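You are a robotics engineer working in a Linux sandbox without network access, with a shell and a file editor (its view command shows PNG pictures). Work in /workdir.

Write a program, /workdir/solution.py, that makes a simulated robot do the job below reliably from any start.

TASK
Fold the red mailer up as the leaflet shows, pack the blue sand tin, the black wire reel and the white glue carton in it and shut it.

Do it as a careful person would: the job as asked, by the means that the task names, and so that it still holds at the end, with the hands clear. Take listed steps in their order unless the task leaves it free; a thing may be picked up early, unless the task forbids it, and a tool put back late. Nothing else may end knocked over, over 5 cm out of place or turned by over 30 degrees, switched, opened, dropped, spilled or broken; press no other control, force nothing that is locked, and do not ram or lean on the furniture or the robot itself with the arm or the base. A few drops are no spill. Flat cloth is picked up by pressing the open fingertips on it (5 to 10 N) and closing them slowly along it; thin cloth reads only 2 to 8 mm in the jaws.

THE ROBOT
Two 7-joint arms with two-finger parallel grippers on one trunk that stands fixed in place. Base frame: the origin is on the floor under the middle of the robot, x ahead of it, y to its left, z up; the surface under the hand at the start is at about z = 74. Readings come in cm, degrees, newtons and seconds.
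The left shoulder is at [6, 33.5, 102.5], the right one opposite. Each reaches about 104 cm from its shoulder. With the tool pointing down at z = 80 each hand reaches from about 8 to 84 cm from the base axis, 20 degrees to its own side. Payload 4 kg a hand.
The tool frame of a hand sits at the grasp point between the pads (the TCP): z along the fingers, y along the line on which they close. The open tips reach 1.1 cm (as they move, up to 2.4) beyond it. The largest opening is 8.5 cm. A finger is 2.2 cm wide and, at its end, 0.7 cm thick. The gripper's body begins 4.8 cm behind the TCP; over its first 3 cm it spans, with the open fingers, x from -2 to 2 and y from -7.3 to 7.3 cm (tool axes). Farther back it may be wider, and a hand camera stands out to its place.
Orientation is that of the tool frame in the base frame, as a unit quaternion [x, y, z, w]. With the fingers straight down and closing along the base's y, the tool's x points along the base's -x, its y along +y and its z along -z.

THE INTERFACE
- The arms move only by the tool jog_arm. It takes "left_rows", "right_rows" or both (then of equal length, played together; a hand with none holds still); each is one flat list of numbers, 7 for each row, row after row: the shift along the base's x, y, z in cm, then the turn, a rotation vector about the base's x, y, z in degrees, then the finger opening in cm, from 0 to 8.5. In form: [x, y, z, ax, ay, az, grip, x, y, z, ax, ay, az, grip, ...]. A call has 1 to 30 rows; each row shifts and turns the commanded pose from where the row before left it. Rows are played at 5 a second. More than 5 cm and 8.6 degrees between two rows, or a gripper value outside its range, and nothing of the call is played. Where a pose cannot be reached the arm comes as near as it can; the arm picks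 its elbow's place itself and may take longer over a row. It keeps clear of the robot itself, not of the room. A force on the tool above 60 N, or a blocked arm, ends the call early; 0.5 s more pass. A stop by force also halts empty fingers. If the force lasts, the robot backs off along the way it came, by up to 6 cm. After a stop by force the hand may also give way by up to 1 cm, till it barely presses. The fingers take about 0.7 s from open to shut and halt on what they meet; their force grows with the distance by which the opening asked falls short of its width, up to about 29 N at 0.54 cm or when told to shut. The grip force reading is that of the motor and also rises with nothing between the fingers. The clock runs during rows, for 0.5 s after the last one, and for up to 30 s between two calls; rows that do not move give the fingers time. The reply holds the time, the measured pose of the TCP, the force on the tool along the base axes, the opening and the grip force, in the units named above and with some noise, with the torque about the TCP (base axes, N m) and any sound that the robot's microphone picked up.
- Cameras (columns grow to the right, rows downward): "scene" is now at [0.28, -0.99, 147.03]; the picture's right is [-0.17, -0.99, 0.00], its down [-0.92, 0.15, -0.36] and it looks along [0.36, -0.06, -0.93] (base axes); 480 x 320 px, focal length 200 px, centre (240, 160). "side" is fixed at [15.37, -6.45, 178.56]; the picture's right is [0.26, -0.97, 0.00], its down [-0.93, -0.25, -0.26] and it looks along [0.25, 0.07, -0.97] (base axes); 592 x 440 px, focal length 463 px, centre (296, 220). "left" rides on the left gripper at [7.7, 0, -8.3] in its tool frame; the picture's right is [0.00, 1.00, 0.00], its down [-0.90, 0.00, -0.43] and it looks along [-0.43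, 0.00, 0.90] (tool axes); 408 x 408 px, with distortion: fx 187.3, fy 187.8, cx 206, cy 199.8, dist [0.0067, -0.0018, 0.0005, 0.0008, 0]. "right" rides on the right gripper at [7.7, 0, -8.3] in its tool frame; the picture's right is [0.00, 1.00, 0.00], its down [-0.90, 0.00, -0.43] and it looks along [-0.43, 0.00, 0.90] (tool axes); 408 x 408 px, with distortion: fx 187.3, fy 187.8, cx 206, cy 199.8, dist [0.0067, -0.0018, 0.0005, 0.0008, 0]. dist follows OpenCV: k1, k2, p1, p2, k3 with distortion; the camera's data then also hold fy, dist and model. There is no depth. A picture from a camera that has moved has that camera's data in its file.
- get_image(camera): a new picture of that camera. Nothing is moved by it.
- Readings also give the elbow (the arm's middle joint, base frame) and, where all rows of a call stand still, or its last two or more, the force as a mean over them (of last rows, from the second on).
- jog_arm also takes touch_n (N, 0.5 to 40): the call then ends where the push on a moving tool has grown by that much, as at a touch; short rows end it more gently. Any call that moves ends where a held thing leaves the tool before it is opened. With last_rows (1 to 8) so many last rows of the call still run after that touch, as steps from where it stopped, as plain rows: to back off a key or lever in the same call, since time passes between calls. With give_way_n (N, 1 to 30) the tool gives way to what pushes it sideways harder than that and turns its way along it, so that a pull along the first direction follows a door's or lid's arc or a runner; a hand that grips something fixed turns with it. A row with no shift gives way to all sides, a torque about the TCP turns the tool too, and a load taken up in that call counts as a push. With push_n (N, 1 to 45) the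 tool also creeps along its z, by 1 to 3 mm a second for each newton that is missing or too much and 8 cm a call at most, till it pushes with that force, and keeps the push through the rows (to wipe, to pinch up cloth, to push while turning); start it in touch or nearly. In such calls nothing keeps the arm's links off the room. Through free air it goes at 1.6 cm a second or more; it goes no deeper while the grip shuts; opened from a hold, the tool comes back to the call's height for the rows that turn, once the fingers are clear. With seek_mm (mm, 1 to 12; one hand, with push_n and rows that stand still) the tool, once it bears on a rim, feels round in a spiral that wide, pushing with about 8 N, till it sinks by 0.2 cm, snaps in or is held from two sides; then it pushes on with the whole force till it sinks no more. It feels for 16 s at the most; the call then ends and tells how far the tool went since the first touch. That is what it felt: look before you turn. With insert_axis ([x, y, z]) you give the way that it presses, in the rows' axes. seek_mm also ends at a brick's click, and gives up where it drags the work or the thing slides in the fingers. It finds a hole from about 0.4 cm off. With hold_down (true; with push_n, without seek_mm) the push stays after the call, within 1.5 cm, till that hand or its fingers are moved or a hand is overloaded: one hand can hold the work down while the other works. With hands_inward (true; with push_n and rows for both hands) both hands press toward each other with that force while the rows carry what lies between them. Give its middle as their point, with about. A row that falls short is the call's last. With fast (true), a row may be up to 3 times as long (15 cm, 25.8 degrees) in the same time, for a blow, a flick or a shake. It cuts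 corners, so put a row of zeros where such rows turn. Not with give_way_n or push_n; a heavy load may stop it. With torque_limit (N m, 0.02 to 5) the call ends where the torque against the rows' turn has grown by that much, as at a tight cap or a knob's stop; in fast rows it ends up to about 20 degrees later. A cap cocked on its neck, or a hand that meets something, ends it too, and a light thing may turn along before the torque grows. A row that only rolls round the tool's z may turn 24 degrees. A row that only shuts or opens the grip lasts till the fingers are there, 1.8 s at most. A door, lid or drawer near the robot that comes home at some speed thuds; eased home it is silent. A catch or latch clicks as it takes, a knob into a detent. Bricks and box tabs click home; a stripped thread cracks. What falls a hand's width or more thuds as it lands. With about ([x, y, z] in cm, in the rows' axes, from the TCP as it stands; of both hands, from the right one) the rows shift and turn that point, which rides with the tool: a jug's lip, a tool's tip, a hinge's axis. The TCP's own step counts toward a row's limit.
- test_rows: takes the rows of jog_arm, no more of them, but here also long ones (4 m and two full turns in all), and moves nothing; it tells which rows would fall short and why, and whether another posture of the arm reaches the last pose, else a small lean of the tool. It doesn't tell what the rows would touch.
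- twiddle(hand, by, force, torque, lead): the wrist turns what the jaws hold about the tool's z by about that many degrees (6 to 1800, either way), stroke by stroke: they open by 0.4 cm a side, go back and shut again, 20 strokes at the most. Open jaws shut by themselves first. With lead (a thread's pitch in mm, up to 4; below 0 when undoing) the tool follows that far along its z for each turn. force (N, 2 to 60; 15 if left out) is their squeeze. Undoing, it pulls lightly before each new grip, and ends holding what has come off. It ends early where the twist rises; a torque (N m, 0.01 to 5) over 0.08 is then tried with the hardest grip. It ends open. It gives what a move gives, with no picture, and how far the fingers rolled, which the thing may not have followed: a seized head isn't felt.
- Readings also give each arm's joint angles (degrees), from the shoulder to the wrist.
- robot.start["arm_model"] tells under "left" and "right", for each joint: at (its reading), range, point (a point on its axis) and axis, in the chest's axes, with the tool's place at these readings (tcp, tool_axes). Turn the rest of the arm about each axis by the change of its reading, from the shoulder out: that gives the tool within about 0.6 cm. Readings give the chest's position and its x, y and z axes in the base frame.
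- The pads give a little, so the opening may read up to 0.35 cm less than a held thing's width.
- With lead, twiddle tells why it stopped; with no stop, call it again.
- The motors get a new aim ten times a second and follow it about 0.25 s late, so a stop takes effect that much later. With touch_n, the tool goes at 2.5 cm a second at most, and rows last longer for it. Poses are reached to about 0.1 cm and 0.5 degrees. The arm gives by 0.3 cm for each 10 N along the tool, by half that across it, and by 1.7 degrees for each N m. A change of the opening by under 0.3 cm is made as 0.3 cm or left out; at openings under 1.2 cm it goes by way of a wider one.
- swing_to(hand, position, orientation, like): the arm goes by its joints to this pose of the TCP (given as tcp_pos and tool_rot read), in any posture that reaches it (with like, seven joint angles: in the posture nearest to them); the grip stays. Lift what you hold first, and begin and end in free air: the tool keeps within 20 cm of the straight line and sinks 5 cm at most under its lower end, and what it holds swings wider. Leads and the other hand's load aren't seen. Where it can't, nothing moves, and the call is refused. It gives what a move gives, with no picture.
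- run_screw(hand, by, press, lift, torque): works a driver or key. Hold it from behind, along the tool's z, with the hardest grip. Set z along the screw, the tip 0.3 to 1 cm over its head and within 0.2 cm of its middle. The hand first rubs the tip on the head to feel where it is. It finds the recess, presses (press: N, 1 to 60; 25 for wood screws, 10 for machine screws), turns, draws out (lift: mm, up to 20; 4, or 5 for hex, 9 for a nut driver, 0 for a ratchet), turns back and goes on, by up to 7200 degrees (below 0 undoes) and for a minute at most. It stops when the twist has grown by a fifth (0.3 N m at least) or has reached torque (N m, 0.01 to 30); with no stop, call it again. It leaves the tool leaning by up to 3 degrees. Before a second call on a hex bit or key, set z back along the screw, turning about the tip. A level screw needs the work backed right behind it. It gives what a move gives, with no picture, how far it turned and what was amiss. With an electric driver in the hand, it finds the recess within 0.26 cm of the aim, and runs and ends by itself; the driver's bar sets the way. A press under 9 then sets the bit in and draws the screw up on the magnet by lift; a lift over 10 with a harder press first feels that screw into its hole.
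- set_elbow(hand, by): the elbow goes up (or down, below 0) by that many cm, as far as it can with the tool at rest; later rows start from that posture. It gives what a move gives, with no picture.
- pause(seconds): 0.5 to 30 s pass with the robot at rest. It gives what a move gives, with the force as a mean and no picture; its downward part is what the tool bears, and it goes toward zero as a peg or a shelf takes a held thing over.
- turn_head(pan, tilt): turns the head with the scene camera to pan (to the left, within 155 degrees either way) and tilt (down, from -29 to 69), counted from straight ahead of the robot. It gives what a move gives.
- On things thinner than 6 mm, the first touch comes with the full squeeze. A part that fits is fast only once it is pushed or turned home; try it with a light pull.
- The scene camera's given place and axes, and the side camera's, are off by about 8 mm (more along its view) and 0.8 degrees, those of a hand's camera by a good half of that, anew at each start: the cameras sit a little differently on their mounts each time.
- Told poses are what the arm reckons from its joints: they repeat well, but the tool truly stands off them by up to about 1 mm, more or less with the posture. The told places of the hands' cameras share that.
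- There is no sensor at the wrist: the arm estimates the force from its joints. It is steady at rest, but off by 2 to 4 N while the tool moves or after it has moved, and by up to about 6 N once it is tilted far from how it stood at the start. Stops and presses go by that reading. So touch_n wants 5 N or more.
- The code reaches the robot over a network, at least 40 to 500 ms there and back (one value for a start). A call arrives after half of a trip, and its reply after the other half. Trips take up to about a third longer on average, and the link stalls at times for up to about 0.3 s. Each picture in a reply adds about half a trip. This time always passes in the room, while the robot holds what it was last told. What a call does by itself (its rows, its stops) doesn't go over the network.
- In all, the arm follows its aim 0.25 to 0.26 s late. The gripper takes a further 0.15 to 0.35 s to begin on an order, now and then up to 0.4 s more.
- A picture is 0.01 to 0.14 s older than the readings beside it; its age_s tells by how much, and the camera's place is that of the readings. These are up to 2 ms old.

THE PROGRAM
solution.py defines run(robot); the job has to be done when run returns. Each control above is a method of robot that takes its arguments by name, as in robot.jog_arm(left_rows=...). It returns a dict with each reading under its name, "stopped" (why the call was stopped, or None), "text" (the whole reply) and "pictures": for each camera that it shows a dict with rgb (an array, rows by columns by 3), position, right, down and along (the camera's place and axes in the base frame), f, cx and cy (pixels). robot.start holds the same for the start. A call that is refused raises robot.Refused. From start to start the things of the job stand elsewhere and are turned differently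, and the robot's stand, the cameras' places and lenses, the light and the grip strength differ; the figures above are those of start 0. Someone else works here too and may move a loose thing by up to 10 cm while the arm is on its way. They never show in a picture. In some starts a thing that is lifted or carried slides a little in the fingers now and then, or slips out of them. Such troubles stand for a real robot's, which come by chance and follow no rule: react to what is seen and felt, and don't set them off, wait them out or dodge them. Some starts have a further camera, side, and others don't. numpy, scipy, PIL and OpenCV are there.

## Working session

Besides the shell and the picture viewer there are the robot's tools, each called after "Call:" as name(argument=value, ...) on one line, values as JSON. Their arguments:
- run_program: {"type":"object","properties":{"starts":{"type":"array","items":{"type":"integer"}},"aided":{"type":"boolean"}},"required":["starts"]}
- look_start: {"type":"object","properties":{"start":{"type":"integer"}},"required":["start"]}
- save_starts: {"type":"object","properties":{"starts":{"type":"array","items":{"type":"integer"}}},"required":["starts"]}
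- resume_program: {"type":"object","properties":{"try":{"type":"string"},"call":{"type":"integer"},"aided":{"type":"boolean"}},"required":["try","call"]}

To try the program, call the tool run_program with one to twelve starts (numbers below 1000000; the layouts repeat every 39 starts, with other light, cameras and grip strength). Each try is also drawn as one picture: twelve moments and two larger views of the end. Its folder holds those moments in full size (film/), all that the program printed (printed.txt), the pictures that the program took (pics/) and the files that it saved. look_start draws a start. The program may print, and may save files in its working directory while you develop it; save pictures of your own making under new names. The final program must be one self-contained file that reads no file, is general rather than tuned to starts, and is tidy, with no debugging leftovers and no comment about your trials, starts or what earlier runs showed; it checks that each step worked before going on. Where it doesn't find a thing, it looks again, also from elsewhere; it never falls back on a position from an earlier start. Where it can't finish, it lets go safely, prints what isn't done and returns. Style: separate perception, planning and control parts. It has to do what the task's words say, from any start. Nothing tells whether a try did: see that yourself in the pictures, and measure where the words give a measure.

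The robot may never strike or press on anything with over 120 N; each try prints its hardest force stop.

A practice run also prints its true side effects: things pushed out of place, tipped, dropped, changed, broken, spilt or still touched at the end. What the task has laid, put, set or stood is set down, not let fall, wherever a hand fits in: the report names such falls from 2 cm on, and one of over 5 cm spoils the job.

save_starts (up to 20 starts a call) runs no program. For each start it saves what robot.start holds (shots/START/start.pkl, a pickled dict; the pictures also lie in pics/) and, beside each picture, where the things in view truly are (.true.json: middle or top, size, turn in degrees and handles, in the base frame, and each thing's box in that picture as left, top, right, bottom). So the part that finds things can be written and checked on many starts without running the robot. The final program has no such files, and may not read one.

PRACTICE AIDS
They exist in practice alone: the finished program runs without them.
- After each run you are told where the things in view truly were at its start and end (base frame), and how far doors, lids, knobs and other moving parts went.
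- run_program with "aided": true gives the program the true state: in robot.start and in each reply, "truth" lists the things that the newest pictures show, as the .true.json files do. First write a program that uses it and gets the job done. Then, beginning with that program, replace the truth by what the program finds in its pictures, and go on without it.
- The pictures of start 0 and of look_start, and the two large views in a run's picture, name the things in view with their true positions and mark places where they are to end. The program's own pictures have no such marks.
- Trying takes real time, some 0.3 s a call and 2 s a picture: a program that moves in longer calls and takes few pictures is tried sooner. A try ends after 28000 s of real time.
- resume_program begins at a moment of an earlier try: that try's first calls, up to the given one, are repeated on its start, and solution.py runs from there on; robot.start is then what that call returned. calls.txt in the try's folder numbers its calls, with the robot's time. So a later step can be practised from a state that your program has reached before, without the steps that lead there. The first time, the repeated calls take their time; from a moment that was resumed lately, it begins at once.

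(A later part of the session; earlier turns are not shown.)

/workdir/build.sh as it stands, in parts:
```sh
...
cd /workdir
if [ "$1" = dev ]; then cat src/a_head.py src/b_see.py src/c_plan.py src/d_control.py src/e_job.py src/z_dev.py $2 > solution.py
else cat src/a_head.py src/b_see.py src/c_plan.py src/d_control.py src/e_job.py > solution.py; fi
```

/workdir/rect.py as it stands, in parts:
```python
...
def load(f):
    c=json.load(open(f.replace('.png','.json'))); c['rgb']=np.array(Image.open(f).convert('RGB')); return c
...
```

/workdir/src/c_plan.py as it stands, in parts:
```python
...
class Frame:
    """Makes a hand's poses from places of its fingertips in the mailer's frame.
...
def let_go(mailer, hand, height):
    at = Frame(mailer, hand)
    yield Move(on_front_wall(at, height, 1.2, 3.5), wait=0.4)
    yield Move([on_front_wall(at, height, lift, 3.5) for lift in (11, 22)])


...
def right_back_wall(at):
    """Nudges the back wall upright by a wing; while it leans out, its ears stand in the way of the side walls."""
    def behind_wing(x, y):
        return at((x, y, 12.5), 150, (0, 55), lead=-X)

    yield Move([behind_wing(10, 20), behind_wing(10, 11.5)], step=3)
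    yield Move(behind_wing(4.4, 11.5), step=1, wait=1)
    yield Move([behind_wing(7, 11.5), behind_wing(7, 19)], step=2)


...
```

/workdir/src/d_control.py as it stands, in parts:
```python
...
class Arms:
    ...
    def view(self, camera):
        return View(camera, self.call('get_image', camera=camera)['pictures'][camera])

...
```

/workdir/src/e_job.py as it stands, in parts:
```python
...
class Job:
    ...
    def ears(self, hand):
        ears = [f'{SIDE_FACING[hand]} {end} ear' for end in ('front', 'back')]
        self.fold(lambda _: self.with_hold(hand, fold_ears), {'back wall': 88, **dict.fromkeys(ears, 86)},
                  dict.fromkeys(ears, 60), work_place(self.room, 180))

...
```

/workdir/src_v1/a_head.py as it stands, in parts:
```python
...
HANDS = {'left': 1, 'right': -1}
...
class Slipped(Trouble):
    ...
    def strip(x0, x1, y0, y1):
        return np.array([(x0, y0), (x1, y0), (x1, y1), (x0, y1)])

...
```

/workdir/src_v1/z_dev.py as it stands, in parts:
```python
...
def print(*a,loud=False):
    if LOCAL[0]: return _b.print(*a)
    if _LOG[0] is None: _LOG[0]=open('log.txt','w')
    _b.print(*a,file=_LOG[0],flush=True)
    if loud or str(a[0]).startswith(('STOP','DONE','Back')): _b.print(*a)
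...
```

```bash
cd /workdir && cp -r src src_v2 && cat > reps.py <<'E'
import glob,re,collections,sys
for f in sorted(x for r in sys.argv[1:] for x in glob.glob(f'/workdir/runs/{r}_start*/log.txt')):
    step=None; n=collections.Counter(); ex=[]
    for l in open(f):
        m=re.match(r'\[(\d+)\]',l)
        if m: step=int(m[1])
        if l.startswith(' see2'): n[step]+=1
        if l.startswith(('Back','Going','STOP')): ex.append(f'{step}:{l.strip()[:45]}')
        if 'ELBOW' in l or 'Q6' in l or l.startswith('   elbow') or 'out of reach' in l: ex.append(f'{step}:'+' '.join(l.split()[1:4])[:24])
    print(f.split('/')[3][4:],''.join(str(n[s]) for s in range(1,14)),*list(dict.fromkeys(ex))[:5])
E
python reps.py 040; grep -B12 -A12 'met something' runs/040_start150/log.txt | cut -c1-170;  grep -B6 -A3 'passed its limit' runs/040_start147/log.txt | cut -c1-170 | head -14; grep -n -E 'l(wt|iw)=-' runs/040_start152/log.txt | cut -c1-170
```

```text
start131 2521112112112 0:swing left [-42
start139 2421112112112
start141 2421112112112
start142 2421111111112 0:swing left [-40
start144 2421112112112 1:ELBOW [ 20.
start146 2421112112112 0:swing left [-45 1:ELBOW [ 20.
start147 3421112111212 0:swing left [-36 1:Backing off: stopped in row 5 (left hand): th
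start148 2421111111112 9:Q6 right 5 9:Q6 right 6
start149 2421112112112 0:swing left [-37
start150 2421112212112 8:Backing off: a hand met something
start152 2421111111112 9:Q6 right 8
start155 2421111111112
[8] pack the black wire reel t=535
  reel c0.15 [47.   9.5 74.3] s=0.00 err[ 5.75 31.28 -0.72]
    0 t=538 R(6.9,21.0,29.3)F(0,-1,1)
    0 t=540 R(4.8,30.2,30.8)F(1,-1,0)
  reel c0.2 [ 41.3 -21.8  75. ] s=0.66 err[0.1 0.  0. ]
  carton c0.2 [ 40.9 -28.8  75. ] s=0.78 err[0.2 0.1 0. ] 2
    0 t=545 R(11.5,28.3,13.5)F(0,0,1)
    0 t=546 R(5.2,36.0,13.5)F(1,-1,-1)
  reel c0.1 [ 41.5 -21.5  75. ] s=0.74 err[0.3 0.3 0. ]
    0 t=548 R(8.2,31.8,6.0)F(0,0,1)
   t=550 STOP stopped in row 6 (right hand): the force on the tool changed by as muc
    1 t=550 R(8.2,31.7,3.6)F(1,0,0)
Backing off: a hand met something
    0 t=553 L(-0.2,-17.2,28.6)F(1,2,-2) R(5.2,36.1,13.5)F(0,0,0)
    0 t=555 L(-0.2,-17.2,28.6)F(0,2,-1) R(0.2,17.3,28.7)F(1,1,1)
 see2 t=555 (49.2,10.3,181) q=0.89 err(0.12,-0.02,0.5) 
  reel c0.15 [46.7  9.5 74.3] s=0.00 err[ 4.34 28.55 -0.72]
    0 t=558 R(6.8,21.0,29.3)F(-1,-1,0)
    0 t=560 R(4.8,30.2,30.9)F(1,1,-1)
  reel c0.2 [ 42.7 -19.   75. ] s=0.67 err[0.3 0.1 0. ]
  carton c0.2 [ 40.9 -28.8  75. ] s=0.75 err[0.2 0.1 0. ] 2
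    0 t=564 R(8.5,24.5,13.5)F(2,0,0)
    0 t=566 R(5.1,34.1,13.5)F(0,0,-1)
  reel c0.1 [ 42.9 -18.9  75. ] s=0.78 err[0.5 0.2 0. ]
    0 t=568 R(6.7,29.0,6.0)F(0,1,1)
   t=34 swing left [ -8  17   3  98 -34  81  22] off 1
   t=37 swing right [-17  18 -23  98 -30  71   8] off 1
    0 t=40 R(-13.4,2.6,0.7)F(-1,0,1) L(1.1,2.1,1.3)F(-1,1,0) box(0.0,-0.1,0.2)
    1 t=42 R(-13.2,2.5,-0.1)F(-1,0,1) L(0.9,2.1,0.6)F(2,2,17)
    2 t=45 L(0.9,2.1,0.6)F(-1,6,38)
    3 t=47 R(-12.5,2.5,-0.1)F(-30,-1,6) L(0.9,2.1,0.6)F(11,3,35)
   t=49 STOP stopped in row 5 (left hand): the force on the tool passed its limit a
    4 t=49 R(-12.3,2.5,-0.2)F(-1,1,-1) box(0.2,-0.2,0.2)
Backing off: stopped in row 5 (left hand): the force on the tool passed its limit at 60 N (the readings are from after the stop); the commanded pose is now the measured o
    0 t=57 L(4.3,16.7,28.3)F(-2,0,-1) R(1.4,-17.6,28.3)F(-3,0,-1)
   t=59 swing right [  2  16   2  99 -37  75  14] off 2
    0 t=60 L(4.0,16.9,28.2)F(-1,1,-1) R(1.2,-17.2,28.5)F(-2,-1,-1)
150:    7 t=452 R(-1.8,11.0,7.7)F(1,16,3) box(-0.3,-1.1,-0.6) lfe=89 llw=12 low=79 lwt=-8 liw=-10
```

```bash
cd /workdir && sed -n '136,166p' runs/040_start152/log.txt | cut -c1-170; echo; for f in runs/0{31,35,40}_start*/log.txt; do for s in 5 6; do sed -n "/\[$s\]/,/\[$((s+1))\]/p" $f | grep -E '^    7 t' | head -1 | grep -o -E 'F\([^)]*\)|[lr]lw=-?[0-9]+' | tr '\n' ' '; done; echo -n '| '; done
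```

```text
 see2 t=419 (49.9,11.7,181) q=0.92 err(0.13,0.10,0.6) row=88/90 rwt=90/94 riw=90/86
[6] roll a side wall with the right hand t=419
    0 t=425 L(-5.9,-3.6,7.2)F(-1,1,0) box(0.1,0.1,-0.6)
    1 t=428 L(-5.9,-2.4,3.4)F(-2,1,1)
    2 t=429 L(-5.7,-2.0,2.2)F(-1,1,2)g0.27 box(-0.1,0.1,0.4)
 see1 t=429 (50.1,11.7,181) q=0.75 err(0.12,0.10,0.1) 
   t=433 swing right [ 28  22  24  92 -46  71  10] off 2
    0 t=436 R(11.2,11.5,12.5)F(-1,-3,-1)
    1 t=439 R(5.7,11.5,12.5)F(0,-1,-1) bw=91 lid=4 llw=6
    2 t=441 R(8.3,19.0,12.5)F(-2,-2,1) llw=3
    3 t=443 R(-3.6,24.0,12.1)F(0,-1,1)
    4 t=445 R(-3.5,23.0,1.9)F(0,-1,1) L(-5.7,-2.0,4.7)F(-1,1,-2)g0.27
    5 t=446 R(-3.5,20.9,1.9)F(-1,0,1) low=3
    6 t=448 L(-5.7,-2.0,2.2)F(0,1,2)g0.27 low=13 lwt=7 liw=6
    7 t=452 R(-1.8,11.0,7.7)F(1,16,3) box(-0.3,-1.1,-0.6) lfe=89 llw=12 low=79 lwt=-8 liw=-10
    8 t=455 R(-1.6,8.2,7.0)F(-1,4,7) box(-0.2,-0.2,0.4) llw=5 low=90 lwt=39 liw=8
    9 t=458 R(-0.5,6.5,8.1)F(-2,0,2) box(0.0,-0.1,-0.6) lwt=46
    10 t=460 R(-0.5,8.5,7.5)F(0,0,2) box(-0.1,0.1,0.4)
    11 t=462 R(-0.5,7.3,5.6)F(-1,3,3) lwt=77
    12 t=465 R(-0.6,7.5,3.8)F(-1,-2,4) lwt=99 liw=13
   t=467 STOP stopped in row 3 (right hand): the held thing left the tool; the comma
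    13 t=470 R(-0.6,8.1,1.3)F(1,-1,3) liw=59
    14 t=473 R(-0.7,8.9,1.5)F(1,3,9)g0.92 box(-0.2,-0.1,0.4) lwt=71 liw=109
    15 t=475 R(-0.6,9.1,1.4)F(3,0,8)g0.92 box(-0.1,0.1,0.4)
    16 t=476 R(-0.6,9.0,1.3)F(1,0,2) lwt=78 liw=101
    17 t=478 R(-0.6,9.0,8.0)F(0,0,1)
    18 t=479 R(0.0,8.6,6.9)F(0,-1,2)
   t=482 heard: click, click
    19 t=482 R(-0.1,8.4,5.9)F(4,0,16) lwt=90 liw=90
    20 t=484 R(-2.0,19.9,17.9)F(0,-2,1)
    0 t=485 L(-5.7,-2.4,3.4)F(-2,3,-1) box(-0.3,-0.3,0.4) lid=-0

F(0,2,0) F(0,1,2) | F(1,0,0) F(3,16,2) llw=12 | F(1,0,5) rlw=1 F(1,16,2) | F(-1,-2,1) F(0,-2,-1) | F(1,-1,2) F(1,3,1) | F(-2,-2,0) F(-2,2,1) | F(-1,1,-2) rlw=-0 F(0,0,1) | F(0,-1,2) F(-2,1,1) | F(-1,-1,2) F(2,4,1) llw=80 | F(2,0,-1) F(1,3,0) | F(0,-2,2) F(1,3,-1) | F(1,-1,2) F(-2,1,1) | F(0,-2,-3) F(3,-1,1) | | F(1,2,1) F(0,13,1) llw=24 | F(-1,-3,0) F(1,13,3) llw=7 | F(1,-1,2) F(-1,2,3) | F(0,-2,0) F(0,6,2) | F(0,-3,1) F(-5,2,0) | F(-1,0,1) F(1,1,-3) | F(-1,-1,1) F(-2,2,2) | F(1,-4,1) F(1,2,1) | F(0,0,3) rlw=1 F(0,3,-3) | F(-2,-2,1) F(0,-2,1) | F(2,-1,1) F(1,1,-1) | F(1,-1,-1) F(0,1,0) | F(1,-2,0) F(3,4,-2) | F(0,-3,-1) F(-1,-1,0) | F(1,-1,0) F(0,0,1) | F(2,-2,-3) F(2,3,0) | F(-1,0,2) rlw=0 F(1,16,3) llw=12 | F(0,-3,-1) rlw=4 F(2,4,0) | 
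```

```bash
cd /workdir && sed -n '/\[9\]/,/\[10\]/p' runs/040_start148/log.txt | cut -c1-150; cat kin.py | head -60 | cut -c1-220; sed -n '/set_elbow/=' runs/034_start117/calls.txt | tr '\n' ' '; cat runs/034_start117/printed.txt
```

```text
[9] pack the white glue carton t=575
  carton c0.15 [50.2 13.9 74.3] s=0.07 err[23.01 32.25 -0.72] 64
    0 t=579 R(13.4,25.8,29.4)F(-2,-3,0) box(0.0,0.1,0.2)
    0 t=582 R(8.8,34.9,30.6)F(0,-2,2)
  reel c0.2 [ 19.8 -41.   75. ] s=0.32 err[-27.3 -50.3   0.7]
  reel c0.2 [ 19. -42.  74.] s=0.35 err[-28.1 -51.3  -0.3]
  carton c0.2 [ 27.4 -18.2  75. ] s=0.72 err[0.2 0.2 0. ] 0
    0 t=587 R(20.9,25.4,13.7)F(-1,-2,0)
    0 t=589 R(23.2,35.2,13.7)F(-2,-3,1)
  carton c0.1 [ 27.4 -18.4  75. ] s=0.68 err[0.2 0.  0. ] 0
    0 t=593 R(22.0,30.4,6.2)F(-2,-2,0)
   t=595 Q6 right 5
    1 t=595 R(22.0,30.3,2.7)F(-1,-1,1)
   t=597 Q6 right 6
    2 t=597 R(21.9,30.3,2.1)F(-2,-1,2)g6.52
    3 t=599 R(21.9,30.4,9.1)F(0,-3,1)g6.52
    0 t=603 R(-2.8,-0.1,9.4)F(1,-2,1)g6.52
    0 t=608 R(-2.8,-0.1,1.4)F(0,-2,3)g6.52
    0 t=610 R(-2.8,-0.1,1.5)F(-1,-1,2)
    1 t=613 R(-2.8,20.9,9.6)F(0,-2,2)
    0 t=615 L(0.1,-17.2,28.7)F(1,0,-2) R(-0.1,17.2,28.6)F(1,-1,1)
 see2 t=615 (49.5,12.0,180) q=0.98 err(0.01,0.06,-0.2) 
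  carton c0.15 [52.  12.2 74.3] s=0.91 err[-0.09  0.09 -0.02] 0
[10] fold the tuck flap t=615
"""kin.py [starts..] [v]: kinematics only; every step is taken to work. Prints the worst margins per layout."""
import sys,pickle,json,os,numpy as np
from scipy.spatial.transform import Rotation as Rot
from sim import truth0
SRC=''.join(open(f'src/{n}.py').read() for n in('a_head','b_see','c_plan','d_control','e_job'))
def seg(a,b,c,d):
    t=np.linspace(0,1,9)[:,None]; P=a+t*(b-a); Q=c+t*(d-c); return np.linalg.norm(P[:,None]-Q[None],axis=2).min()
def one(no,V):
    G={'__name__':'sol'}; exec(SRC,G); s0=pickle.load(open(f'shots/{no}/start.pkl','rb')); D=truth0(no); E=json.load(open('edges.json'))[str(no)]
    BD=json.load(open('boards.json'))[str(no)] if os.path.exists('boards.json') else None
    ya=np.radians(BD[2]); u=np.array([-np.sin(ya),np.cos(ya)]); goods={n:np.r_[np.array(BD[:2])+o*u,75] for n,o in zip(G['GOODS'],(-7.3,.3,7.4))}
    WALL=json.load(open('walls.json'))[str(no)]+1
    W={}; cur=['']; N={'elbow':0,'rows':0}
    class R:
        Refused=ValueError; start=s0
        def __init__(s): s.M={h:G['ArmModel'](s0,h) for h in G['HANDS']}; s.q={h:np.array(s0[h+'_joint angles']) for h in s.M}; s.g={h:8.5 for h in s.M}; s.c={h:G['Pose'](h,*s.M[h].forward(s.q[h])[:2],0) for h in s.M}; s
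        def reply(s):
            r=dict(stopped=None,text='',t=0)
            for h in s.M: r.update({h+'_tcp_pos':s.c[h].place,h+'_tool_rot':Rot.from_matrix(s.c[h].axes).as_quat(),h+'_gripper_width':s.g[h],h+'_joint angles':s.q[h],h+'_contact_force':[0,0,0]})
            return r
        def low(s,k,v):
            if v<W.get(k,(1e9,))[0]: W[k]=(v,cur[0])
        def check(s):
            for h in s.M:
                p,T,P,A=s.M[h].forward(s.q[h]); s.P[h]=(P[3],P[5],p); q=s.q[h]; d=np.linalg.norm(s.c[h].place-31*s.c[h].axes[:,2]-G['SHOULDERS'][h]); H=h[0].upper()
                s.low(H+'far',72.5-d-.5); s.low(H+'near',d-26); s.low(H+'q2',(q[1]-5)/2); rg=s.M[h].ranges
                for i in(0,2,4,5,6): s.low(H+f'j{i+1}',min(q[i]-rg[i,0],rg[i,1]-q[i])-4)
                s.low(H+'elbz',P[3][2]-100); s.low(H+'q6',(q[5]-20)/2)
                if abs(q[4])>150 and H+'flip' not in W: W[H+'flip']=(-1,cur[0])
                if h=='right': s.low('Relby',P[3][1]-WALL-7.5); s.low('Rwry',min(P[4][1],P[5][1],P[6][1],(p+10*T[:,0]-8*T[:,2])[1]+3)-WALL-6)
                s.low(H+'mast',min(seg(P[3],P[5],np.array([-4,0,70.]),np.array([-4,0,150.])),seg(P[5],p,np.array([-4,0,70.]),np.array([-4,0,150.])))-17)
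            a,b=s.P.values(); s.low('arms',min(seg(a[0],a[1],b[0],b[1]),seg(a[1],a[1]*.45+a[2]*.55,b[1],b[1]*.45+b[2]*.55),seg(a[0],a[1],b[1],b[1]*.45+b[2]*.55),seg(b[0],b[1],a[1],a[1]*.45+a[2]*.55))-11)
        def jog_arm(s,left_rows=None,right_rows=None,**kw):
            rows={h:np.reshape(r,(-1,7)) for h,r in(('left',left_rows),('right',right_rows)) if r is not None}
            for i in range(len(next(iter(rows.values())))):
                N['rows']+=1; moved=False
                for h,r in rows.items():
                    s.g[h]=r[i,6]
                    if abs(r[i,:6]).max()<1e-3: continue
                    moved=True; c=s.c[h]=s.c[h]._replace(place=s.c[h].place+r[i,:3],axes=G['turn_about'](r[i,3:6])@s.c[h].axes)
                    if np.linalg.norm(c.place-31*c.axes[:,2]-G['SHOULDERS'][h])<72.3: s.q[h]=s.M[h].solve(s.q[h],c,3)
                if moved: s.check()
            return s.reply()
        def pause(s,seconds): return s.reply()
        def set_elbow(s,hand,by):
            N['elbow']+=1; z0=s.M[hand].forward(s.q[hand])[2][3][2]
            by=min(by,s.M[hand].forward(s.M[hand].solve(s.q[hand],s.c[hand],120,np.array([0,0,1.])))[2][3][2]-3.5-z0)
            for _ in range(200):
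                if s.M[hand].forward(s.q[hand])[2][3][2]>z0+by: break
                s.q[hand]=s.M[hand].solve(s.q[hand],s.c[hand],2,np.array([0,0,.2]))
            if V>1: print('  elbow',hand,cur[0],s.q[hand].round())
            return s.reply()
        def swing_to(s,hand,position,orientation,like):
            s.c[hand]=G['Pose'](hand,np.array(position),Rot.from_quat(orientation).as_matrix(),0); s.q[hand]=s.M[hand].solve(np.array(like),s.c[hand],20); N['swing']=N.get('swing',0)+1; (V>1 and print('  swing',hand,'aft
    job=G['Job'](R()); m=D['red mailer']; true={'x':m['centre'][0],'y':m['centre'][1],'heading':m['yaw']+90}; packed=set()
    G['Arms'].view=lambda s,c:None; G['search_mailer']=lambda v,m:{**m,**true}; G['calibrate']=lambda v,m:(m,1); G['track_mailer']=lambda v,m,w:(m,1)
    G['find_room']=lambda v,m:G['Room'](E,E+46,BD[1]+5*abs(np.sin(ya))+11*abs(np.cos(ya)),72)
    G['find_item']=lambda v,m,n,r,c:G['Found'](goods[n],BD[2],float(n not in packed))
    tr=job.transfer; job.transfer=lambda n:(tr(n),packed.add(n)); job.is_packed=lambda n:n in packed; op=G['Arms'].opening; G['Arms'].opening=lambda s,h:op(s,h)+.42*(op(s,h)>4.2)
    play=G['Arms'].make; step=[0]; mi=G['Move'].__init__
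259 261 263 265 267 269 271 273 275 277 279 281 283 299 301 Backing off: the fingers lost their hold
Backing off: a hand fell short
The mailer is folded, packed and shut.
```

```bash
cd /workdir && sed -n '250,312p' runs/034_start117/calls.txt | tr '\n' ';' | sed 's/jog_arm/j/g; s/ s / /g; s/get_image/img/g'; echo; python - <<'E'
import json,glob
for f in sorted(glob.glob('/workdir/runs/034_start117/pics/*right.json'))[24:50]:
    d=json.load(open(f)); print(f.split('/')[-1][:4],[round(x) for x in d['position']],[round(x,1) for x in d['along']],end=' | ')
E
OMP_NUM_THREADS=1 python kin.py 0 v v | tail -20 | cut -c1-200
```

```text
250 536.6 j;251 536.7 img;252 538.0 j;253 538.1 img;254 544.4 j;255 544.4 img;256 545.7 j;257 545.8 img;258 550.9 j;259 552.5 set_elbow;260 553.7 j;261 554.6 set_elbow;262 556.0 j;263 556.9 set_elbow;264 558.6 j;265 559.5 set_elbow;266 560.7 j;267 561.6 set_elbow;268 562.9 j;269 563.8 set_elbow;270 565.5 j;271 566.4 set_elbow;272 567.4 j;273 568.3 set_elbow;274 569.7 j;275 570.6 set_elbow;276 571.6 j;277 572.6 set_elbow;278 573.8 j;279 574.8 set_elbow;280 576.0 j;281 576.9 set_elbow;282 578.2 j;283 579.1 set_elbow;284 581.1 j;285 587.3 j;286 590.7 j;287 590.7 img;288 590.9 img;289 596.1 swing_to;290 598.1 j;291 598.2 img;292 599.5 j;293 599.5 img;294 605.0 j;295 605.0 img;296 606.3 j;297 606.6 img;298 612.4 j;299 613.3 set_elbow;300 614.5 j;301 616.2 set_elbow;302 617.4 j;303 619.4 j;304 621.4 j;305 622.8 j;306 627.4 j;307 632.0 j;308 633.8 j;309 636.8 j;310 638.5 j;311 638.6 img;312 638.7 img;
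259_ [39, -16, 96] [-0.5, -0.4, -0.8] | 261_ [45, -23, 96] [-0.5, -0.4, -0.8] | 270_ [57, -11, 111] [-0.4, 0.5, -0.7] | 272_ [45, -11, 114] [-0.4, -0.3, -0.9] | 274_ [51, -24, 114] [-0.6, -0.0, -0.8] | 277_ [60, -3, 95] [-0.6, -0.2, -0.8] | 279_ [63, -12, 95] [-0.6, -0.2, -0.8] | 290_ [58, -11, 111] [-0.4, 0.5, -0.7] | 292_ [45, -11, 114] [-0.4, -0.3, -0.9] | 295_ [51, -24, 114] [-0.6, 0.0, -0.8] | 297_ [39, -39, 98] [0.0, 0.4, -0.9] | 299_ [29, -39, 98] [0.0, 0.4, -0.9] | 331_ [58, -11, 111] [-0.4, 0.5, -0.7] | 335_ [45, -11, 114] [-0.4, -0.3, -0.9] | 337_ [51, -24, 114] [-0.6, 0.0, -0.8] | 339_ [39, -40, 98] [0.0, 0.4, -0.9] | 341_ [29, -39, 98] [0.0, 0.3, -0.9] | 357_ [58, -11, 111] [-0.4, 0.5, -0.7] | 375_ [58, -11, 112] [-0.4, 0.5, -0.7] | 391_ [58, -11, 111] [-0.4, 0.5, -0.7] | 395_ [58, -11, 111] [-0.4, 0.5, -0.7] | 408_ [57, -12, 111] [-0.4, 0.5, -0.7] | 417_ [57, -11, 111] [-0.4, 0.5, -0.7] | 429_ [57, -11, 111] [-0.4, 0.5, -0.7] |   swing left after  [-56.  17. -18. 105. -25.  86.  -3.] [ 12.  43. 143.]
  swing right after swing [ 21.  12.   5. 111. -49.  60. -38.] [ 15. -30. 144.]
  swing left after 0:park [-29.  16.   5. 100. -27.  91.  41.] [ 16.  39. 143.]
  swing right after swing [-14.  18. -49. 103. -24.  52. -17.] [ 18. -37. 143.]
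  swing right after 1:park [ 26.  12.   3. 105. -41.  61.  -2.] [ 14. -30. 144.]
  swing right after 2:park [ 35.  18.  30.  99. -46.  78.  12.] [ 17. -26. 142.]
  swing right after 6:take_hold [ 30.  21.  27.  93. -47.  72.  12.] [ 20. -26. 142.]
  swing left after 10:take_hold [-43.  27. -36.  87. -19.  77.  15.] [ 19.  46. 140.]
  swing left after 13:park [  6.  25.  39.  89. -44.  93.  39.] [ 24.  32. 140.]
 0 (34,18,22) E20 el0 sw9 Lnear0.7@1:lift_fron Lq23.4@2:raise_bac Lq6-2.0@2:fold_back Rfar1.8@7:transfer Rnear2.4@9:pick_up Rq2-0.8@9:park Rq6-1.0@9:pick_up Rwry3.8@12:fold_wing Rmast-2.8@3:carry arms
```

```bash
cd /workdir && sed -n 60,90p kin.py | cut -c1-260; python - <<'E'
p='src/c_plan.py'; s=open(p).read()
s=s.replace('''    at = Frame(mailer, hand)
    yield from right_back_wall(at)
''','''    at = Frame(mailer, hand)
    if all(mailer[f'{side} outer wall'] < 80 for side in HANDS):
        yield from right_back_wall(at)
''')
s=s.replace('''"""Nudges the back wall upright by a wing; while it leans out, its ears stand in the way of the side walls."""''','''"""Nudges the back wall upright by a wing; till a side wall holds it, it may lean out and lift its ears."""''')
open(p,'w').write(s)
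E
```

```text
    play=G['Arms'].make; step=[0]; mi=G['Move'].__init__
    def init(s,*a,**k): mi(s,*a,**k); s.src=sys._getframe(1).f_code.co_name[:9]
    G['Move'].__init__=init
    def p(s,mv):
            i=''
            if len(mv.paths)==1 and mv.step==0.3 and mv.wait==0.6: s.clicks+=2
            cur[0]=f"{step[0]}:{mv.src}{i}"; play(s,mv)
            if V>2 and str(step[0]) in os.environ.get('S','').split(','): print(cur[0],*[f"{h[0]}{job.arms.robot.q[h].round().astype(int)} e{job.arms.robot.M[h].forward(job.arms.robot.q[h])[2][3].round().astype(int)}" for h in [p[0].hand for p in mv.paths] if 
    G['Arms'].make=p
    for step[0],(what,f) in enumerate(job.steps()):
        try: f()
        except G['Trouble'] as e: print(no,'STOP',what,e); break
    print(f"{no:2d} ({true['x']:.0f},{true['y']:.0f},{true['heading']:.0f}) E{E:.0f} el{N['elbow']} sw{N['swing']}",*[f'{k}{v:.1f}@{w}' for k,(v,w) in W.items() if v<(4 if V else 0)],flush=True)
if __name__=='__main__':
    A=[int(a) for a in sys.argv[1:] if a.isdigit()] or range(39); V=sys.argv.count('v')
    from multiprocessing import Pool
    with Pool(2) as P: P.starmap(one,[(n,V) for n in A],1)
```

```bash
cd /workdir && python - <<'E'
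s=open('kin.py').read()
s=s.replace("    WALL=json","    goods={n:p+np.r_[eval(os.environ.get('SHIFT','0,0')),0] for n,p in goods.items()}\n    WALL=json")
s=s.replace("            if v<W.get(k,(1e9,))[0]: W[k]","            if v<W.get(k,(1e9,))[0] and cur[0].split(':')[0] in os.environ.get('ONLY',cur[0].split(':')[0]).split(','): W[k]")
s=s.replace("""print(f"{no:2d} ({true['x']:.0f},{true['y']:.0f},{true['heading']:.0f}) E""","""print(f"{no:2d} ({BD[0]:.0f},{BD[1]:.0f},{BD[2]:.0f}) E""")
open('kin.py','w').write(s)
E
export OMP_NUM_THREADS=1; time ONLY=7,8,9 python kin.py | sort -n | cut -c1-150
```

```text
 0 (34,-25,176) E20 el0 sw9 Rq2-0.8@9:park Rq6-1.2@9:pick_up
Backing off: it did not work in 3 tries
Backing off: it did not work in 3 tries
Backing off: it did not work in 3 tries
Backing off: it did not work in 3 tries
Backing off: it did not work in 3 tries
Backing off: it did not work in 3 tries
Backing off: it did not work in 3 tries
Backing off: it did not work in 3 tries
Backing off: it did not work in 3 tries
Backing off: it did not work in 3 tries
Backing off: it did not work in 3 tries
Backing off: it did not work in 3 tries
Backing off: it did not work in 3 tries
Backing off: it did not work in 3 tries
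Backing off: it did not work in 3 tries
Backing off: it did not work in 5 tries
Backing off: it did not work in 5 tries
Backing off: it did not work in 5 tries
 1 (54,-22,-174) E38 el0 sw7
 2 (64,-22,-85) E50 el1 sw9
 3 (44,-28,-63) E29 el0 sw8
 4 (43,-25,-144) E30 el0 sw8
 5 (66,-23,93) E49 el0 sw8
 6 (63,-25,170) E42 el0 sw6
 7 (59,-20,-85) E39 el0 sw7
 8 (39,-22,-14) E20 el0 sw14
8 STOP fold the front wall up it did not work in 3 tries
 9 (38,-23,95) E26 el0 sw7 Rnear-1.5@9:pick_up Rq2-0.6@9:park Rq6-8.4@9:pick_up
10 (38,-17,64) E24 el0 sw8 Rq6-2.3@9:pick_up
11 (39,-17,-88) E20 el0 sw9
12 (41,-22,152) E29 el0 sw6 Rq6-1.0@9:pick_up
13 (33,-20,178) E19 el0 sw11 Rq2-1.5@9:park Rq6-3.3@9:pick_up
14 (42,-21,173) E28 el0 sw8
15 (49,-23,-174) E40 el0 sw6
16 (39,-35,-114) E24 el0 sw5
17 (52,-24,-46) E38 el0 sw7
18 (45,-26,100) E29 el0 sw7 Rq6-3.4@9:pick_up
19 (43,-26,140) E24 el0 sw9 Rq6-1.2@9:pick_up
20 (44,-32,-14) E26 el0 sw7
21 (44,-20,98) E29 el0 sw6 Rq6-3.2@9:pick_up
22 (37,-15,-67) E20 el1 sw10
23 (45,-20,-49) E29 el0 sw8
24 (49,-22,-178) E40 el0 sw6
25 (40,-24,-158) E30 el0 sw7
26 (34,-16,94) E19 el0 sw14 Rnear-1.0@9:pick_up Rq2-1.4@9:park Rq6-7.9@9:pick_up
27 (53,-22,-179) E28 el0 sw8
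28 (64,-22,144) E50 el2 sw8 Rfar-0.6@7:release
29 (34,-21,-26) E19 el0 sw11 Rq6-0.9@9:pick_up
30 (48,-25,-96) E28 el0 sw8
31 (35,-20,78) E20 el0 sw11 Rnear-0.8@9:pick_up Rq2-2.0@9:park Rq6-7.3@9:pick_up
32 (63,-22,-13) E40 el0 sw7
33 (41,-21,176) E24 el0 sw6
34 (67,-25,8) E51 el1 sw7
35 (37,-20,77) E19 el0 sw11 Rq2-0.5@9:park Rq6-5.8@9:pick_up
36 (44,-30,88) E25 el0 sw4 Rq6-4.5@9:pick_up
37 (35,-19,-93) E20 el0 sw7
38 (54,-24,-40) E40 el0 sw6
real	4m15.263s
user	8m23.042s
sys	0m0.294s
```

```bash
cd /workdir; ls; wc -l src/*.py
```

```text
arm.py
boards.json
boards.py
build.sh
dev.py
e1.py
e2.py
earclr.py
edges.json
ev.py
evi.py
final_v1.py
fitik.py
goods.py
goodsr.py
kin.py
lay.py
lint.py
loc.py
mk.sh
mkres.py
mont.py
p1.py
p2.py
p2_worked.py
pics
pinch.py
rect.py
reps.py
runs
shots
show.py
sim.py
solution.py
src
src_v1
src_v2
start0
survey.py
t1.py
t2.py
t3.py
t4.py
table.py
v
v1.py
walls.json
x1.py
x2.py
x3.py
x4.py
  119 src/a_head.py
  316 src/b_see.py
  577 src/c_plan.py
  267 src/d_control.py
  228 src/e_job.py
  122 src/z_dev.py
 1629 total
```

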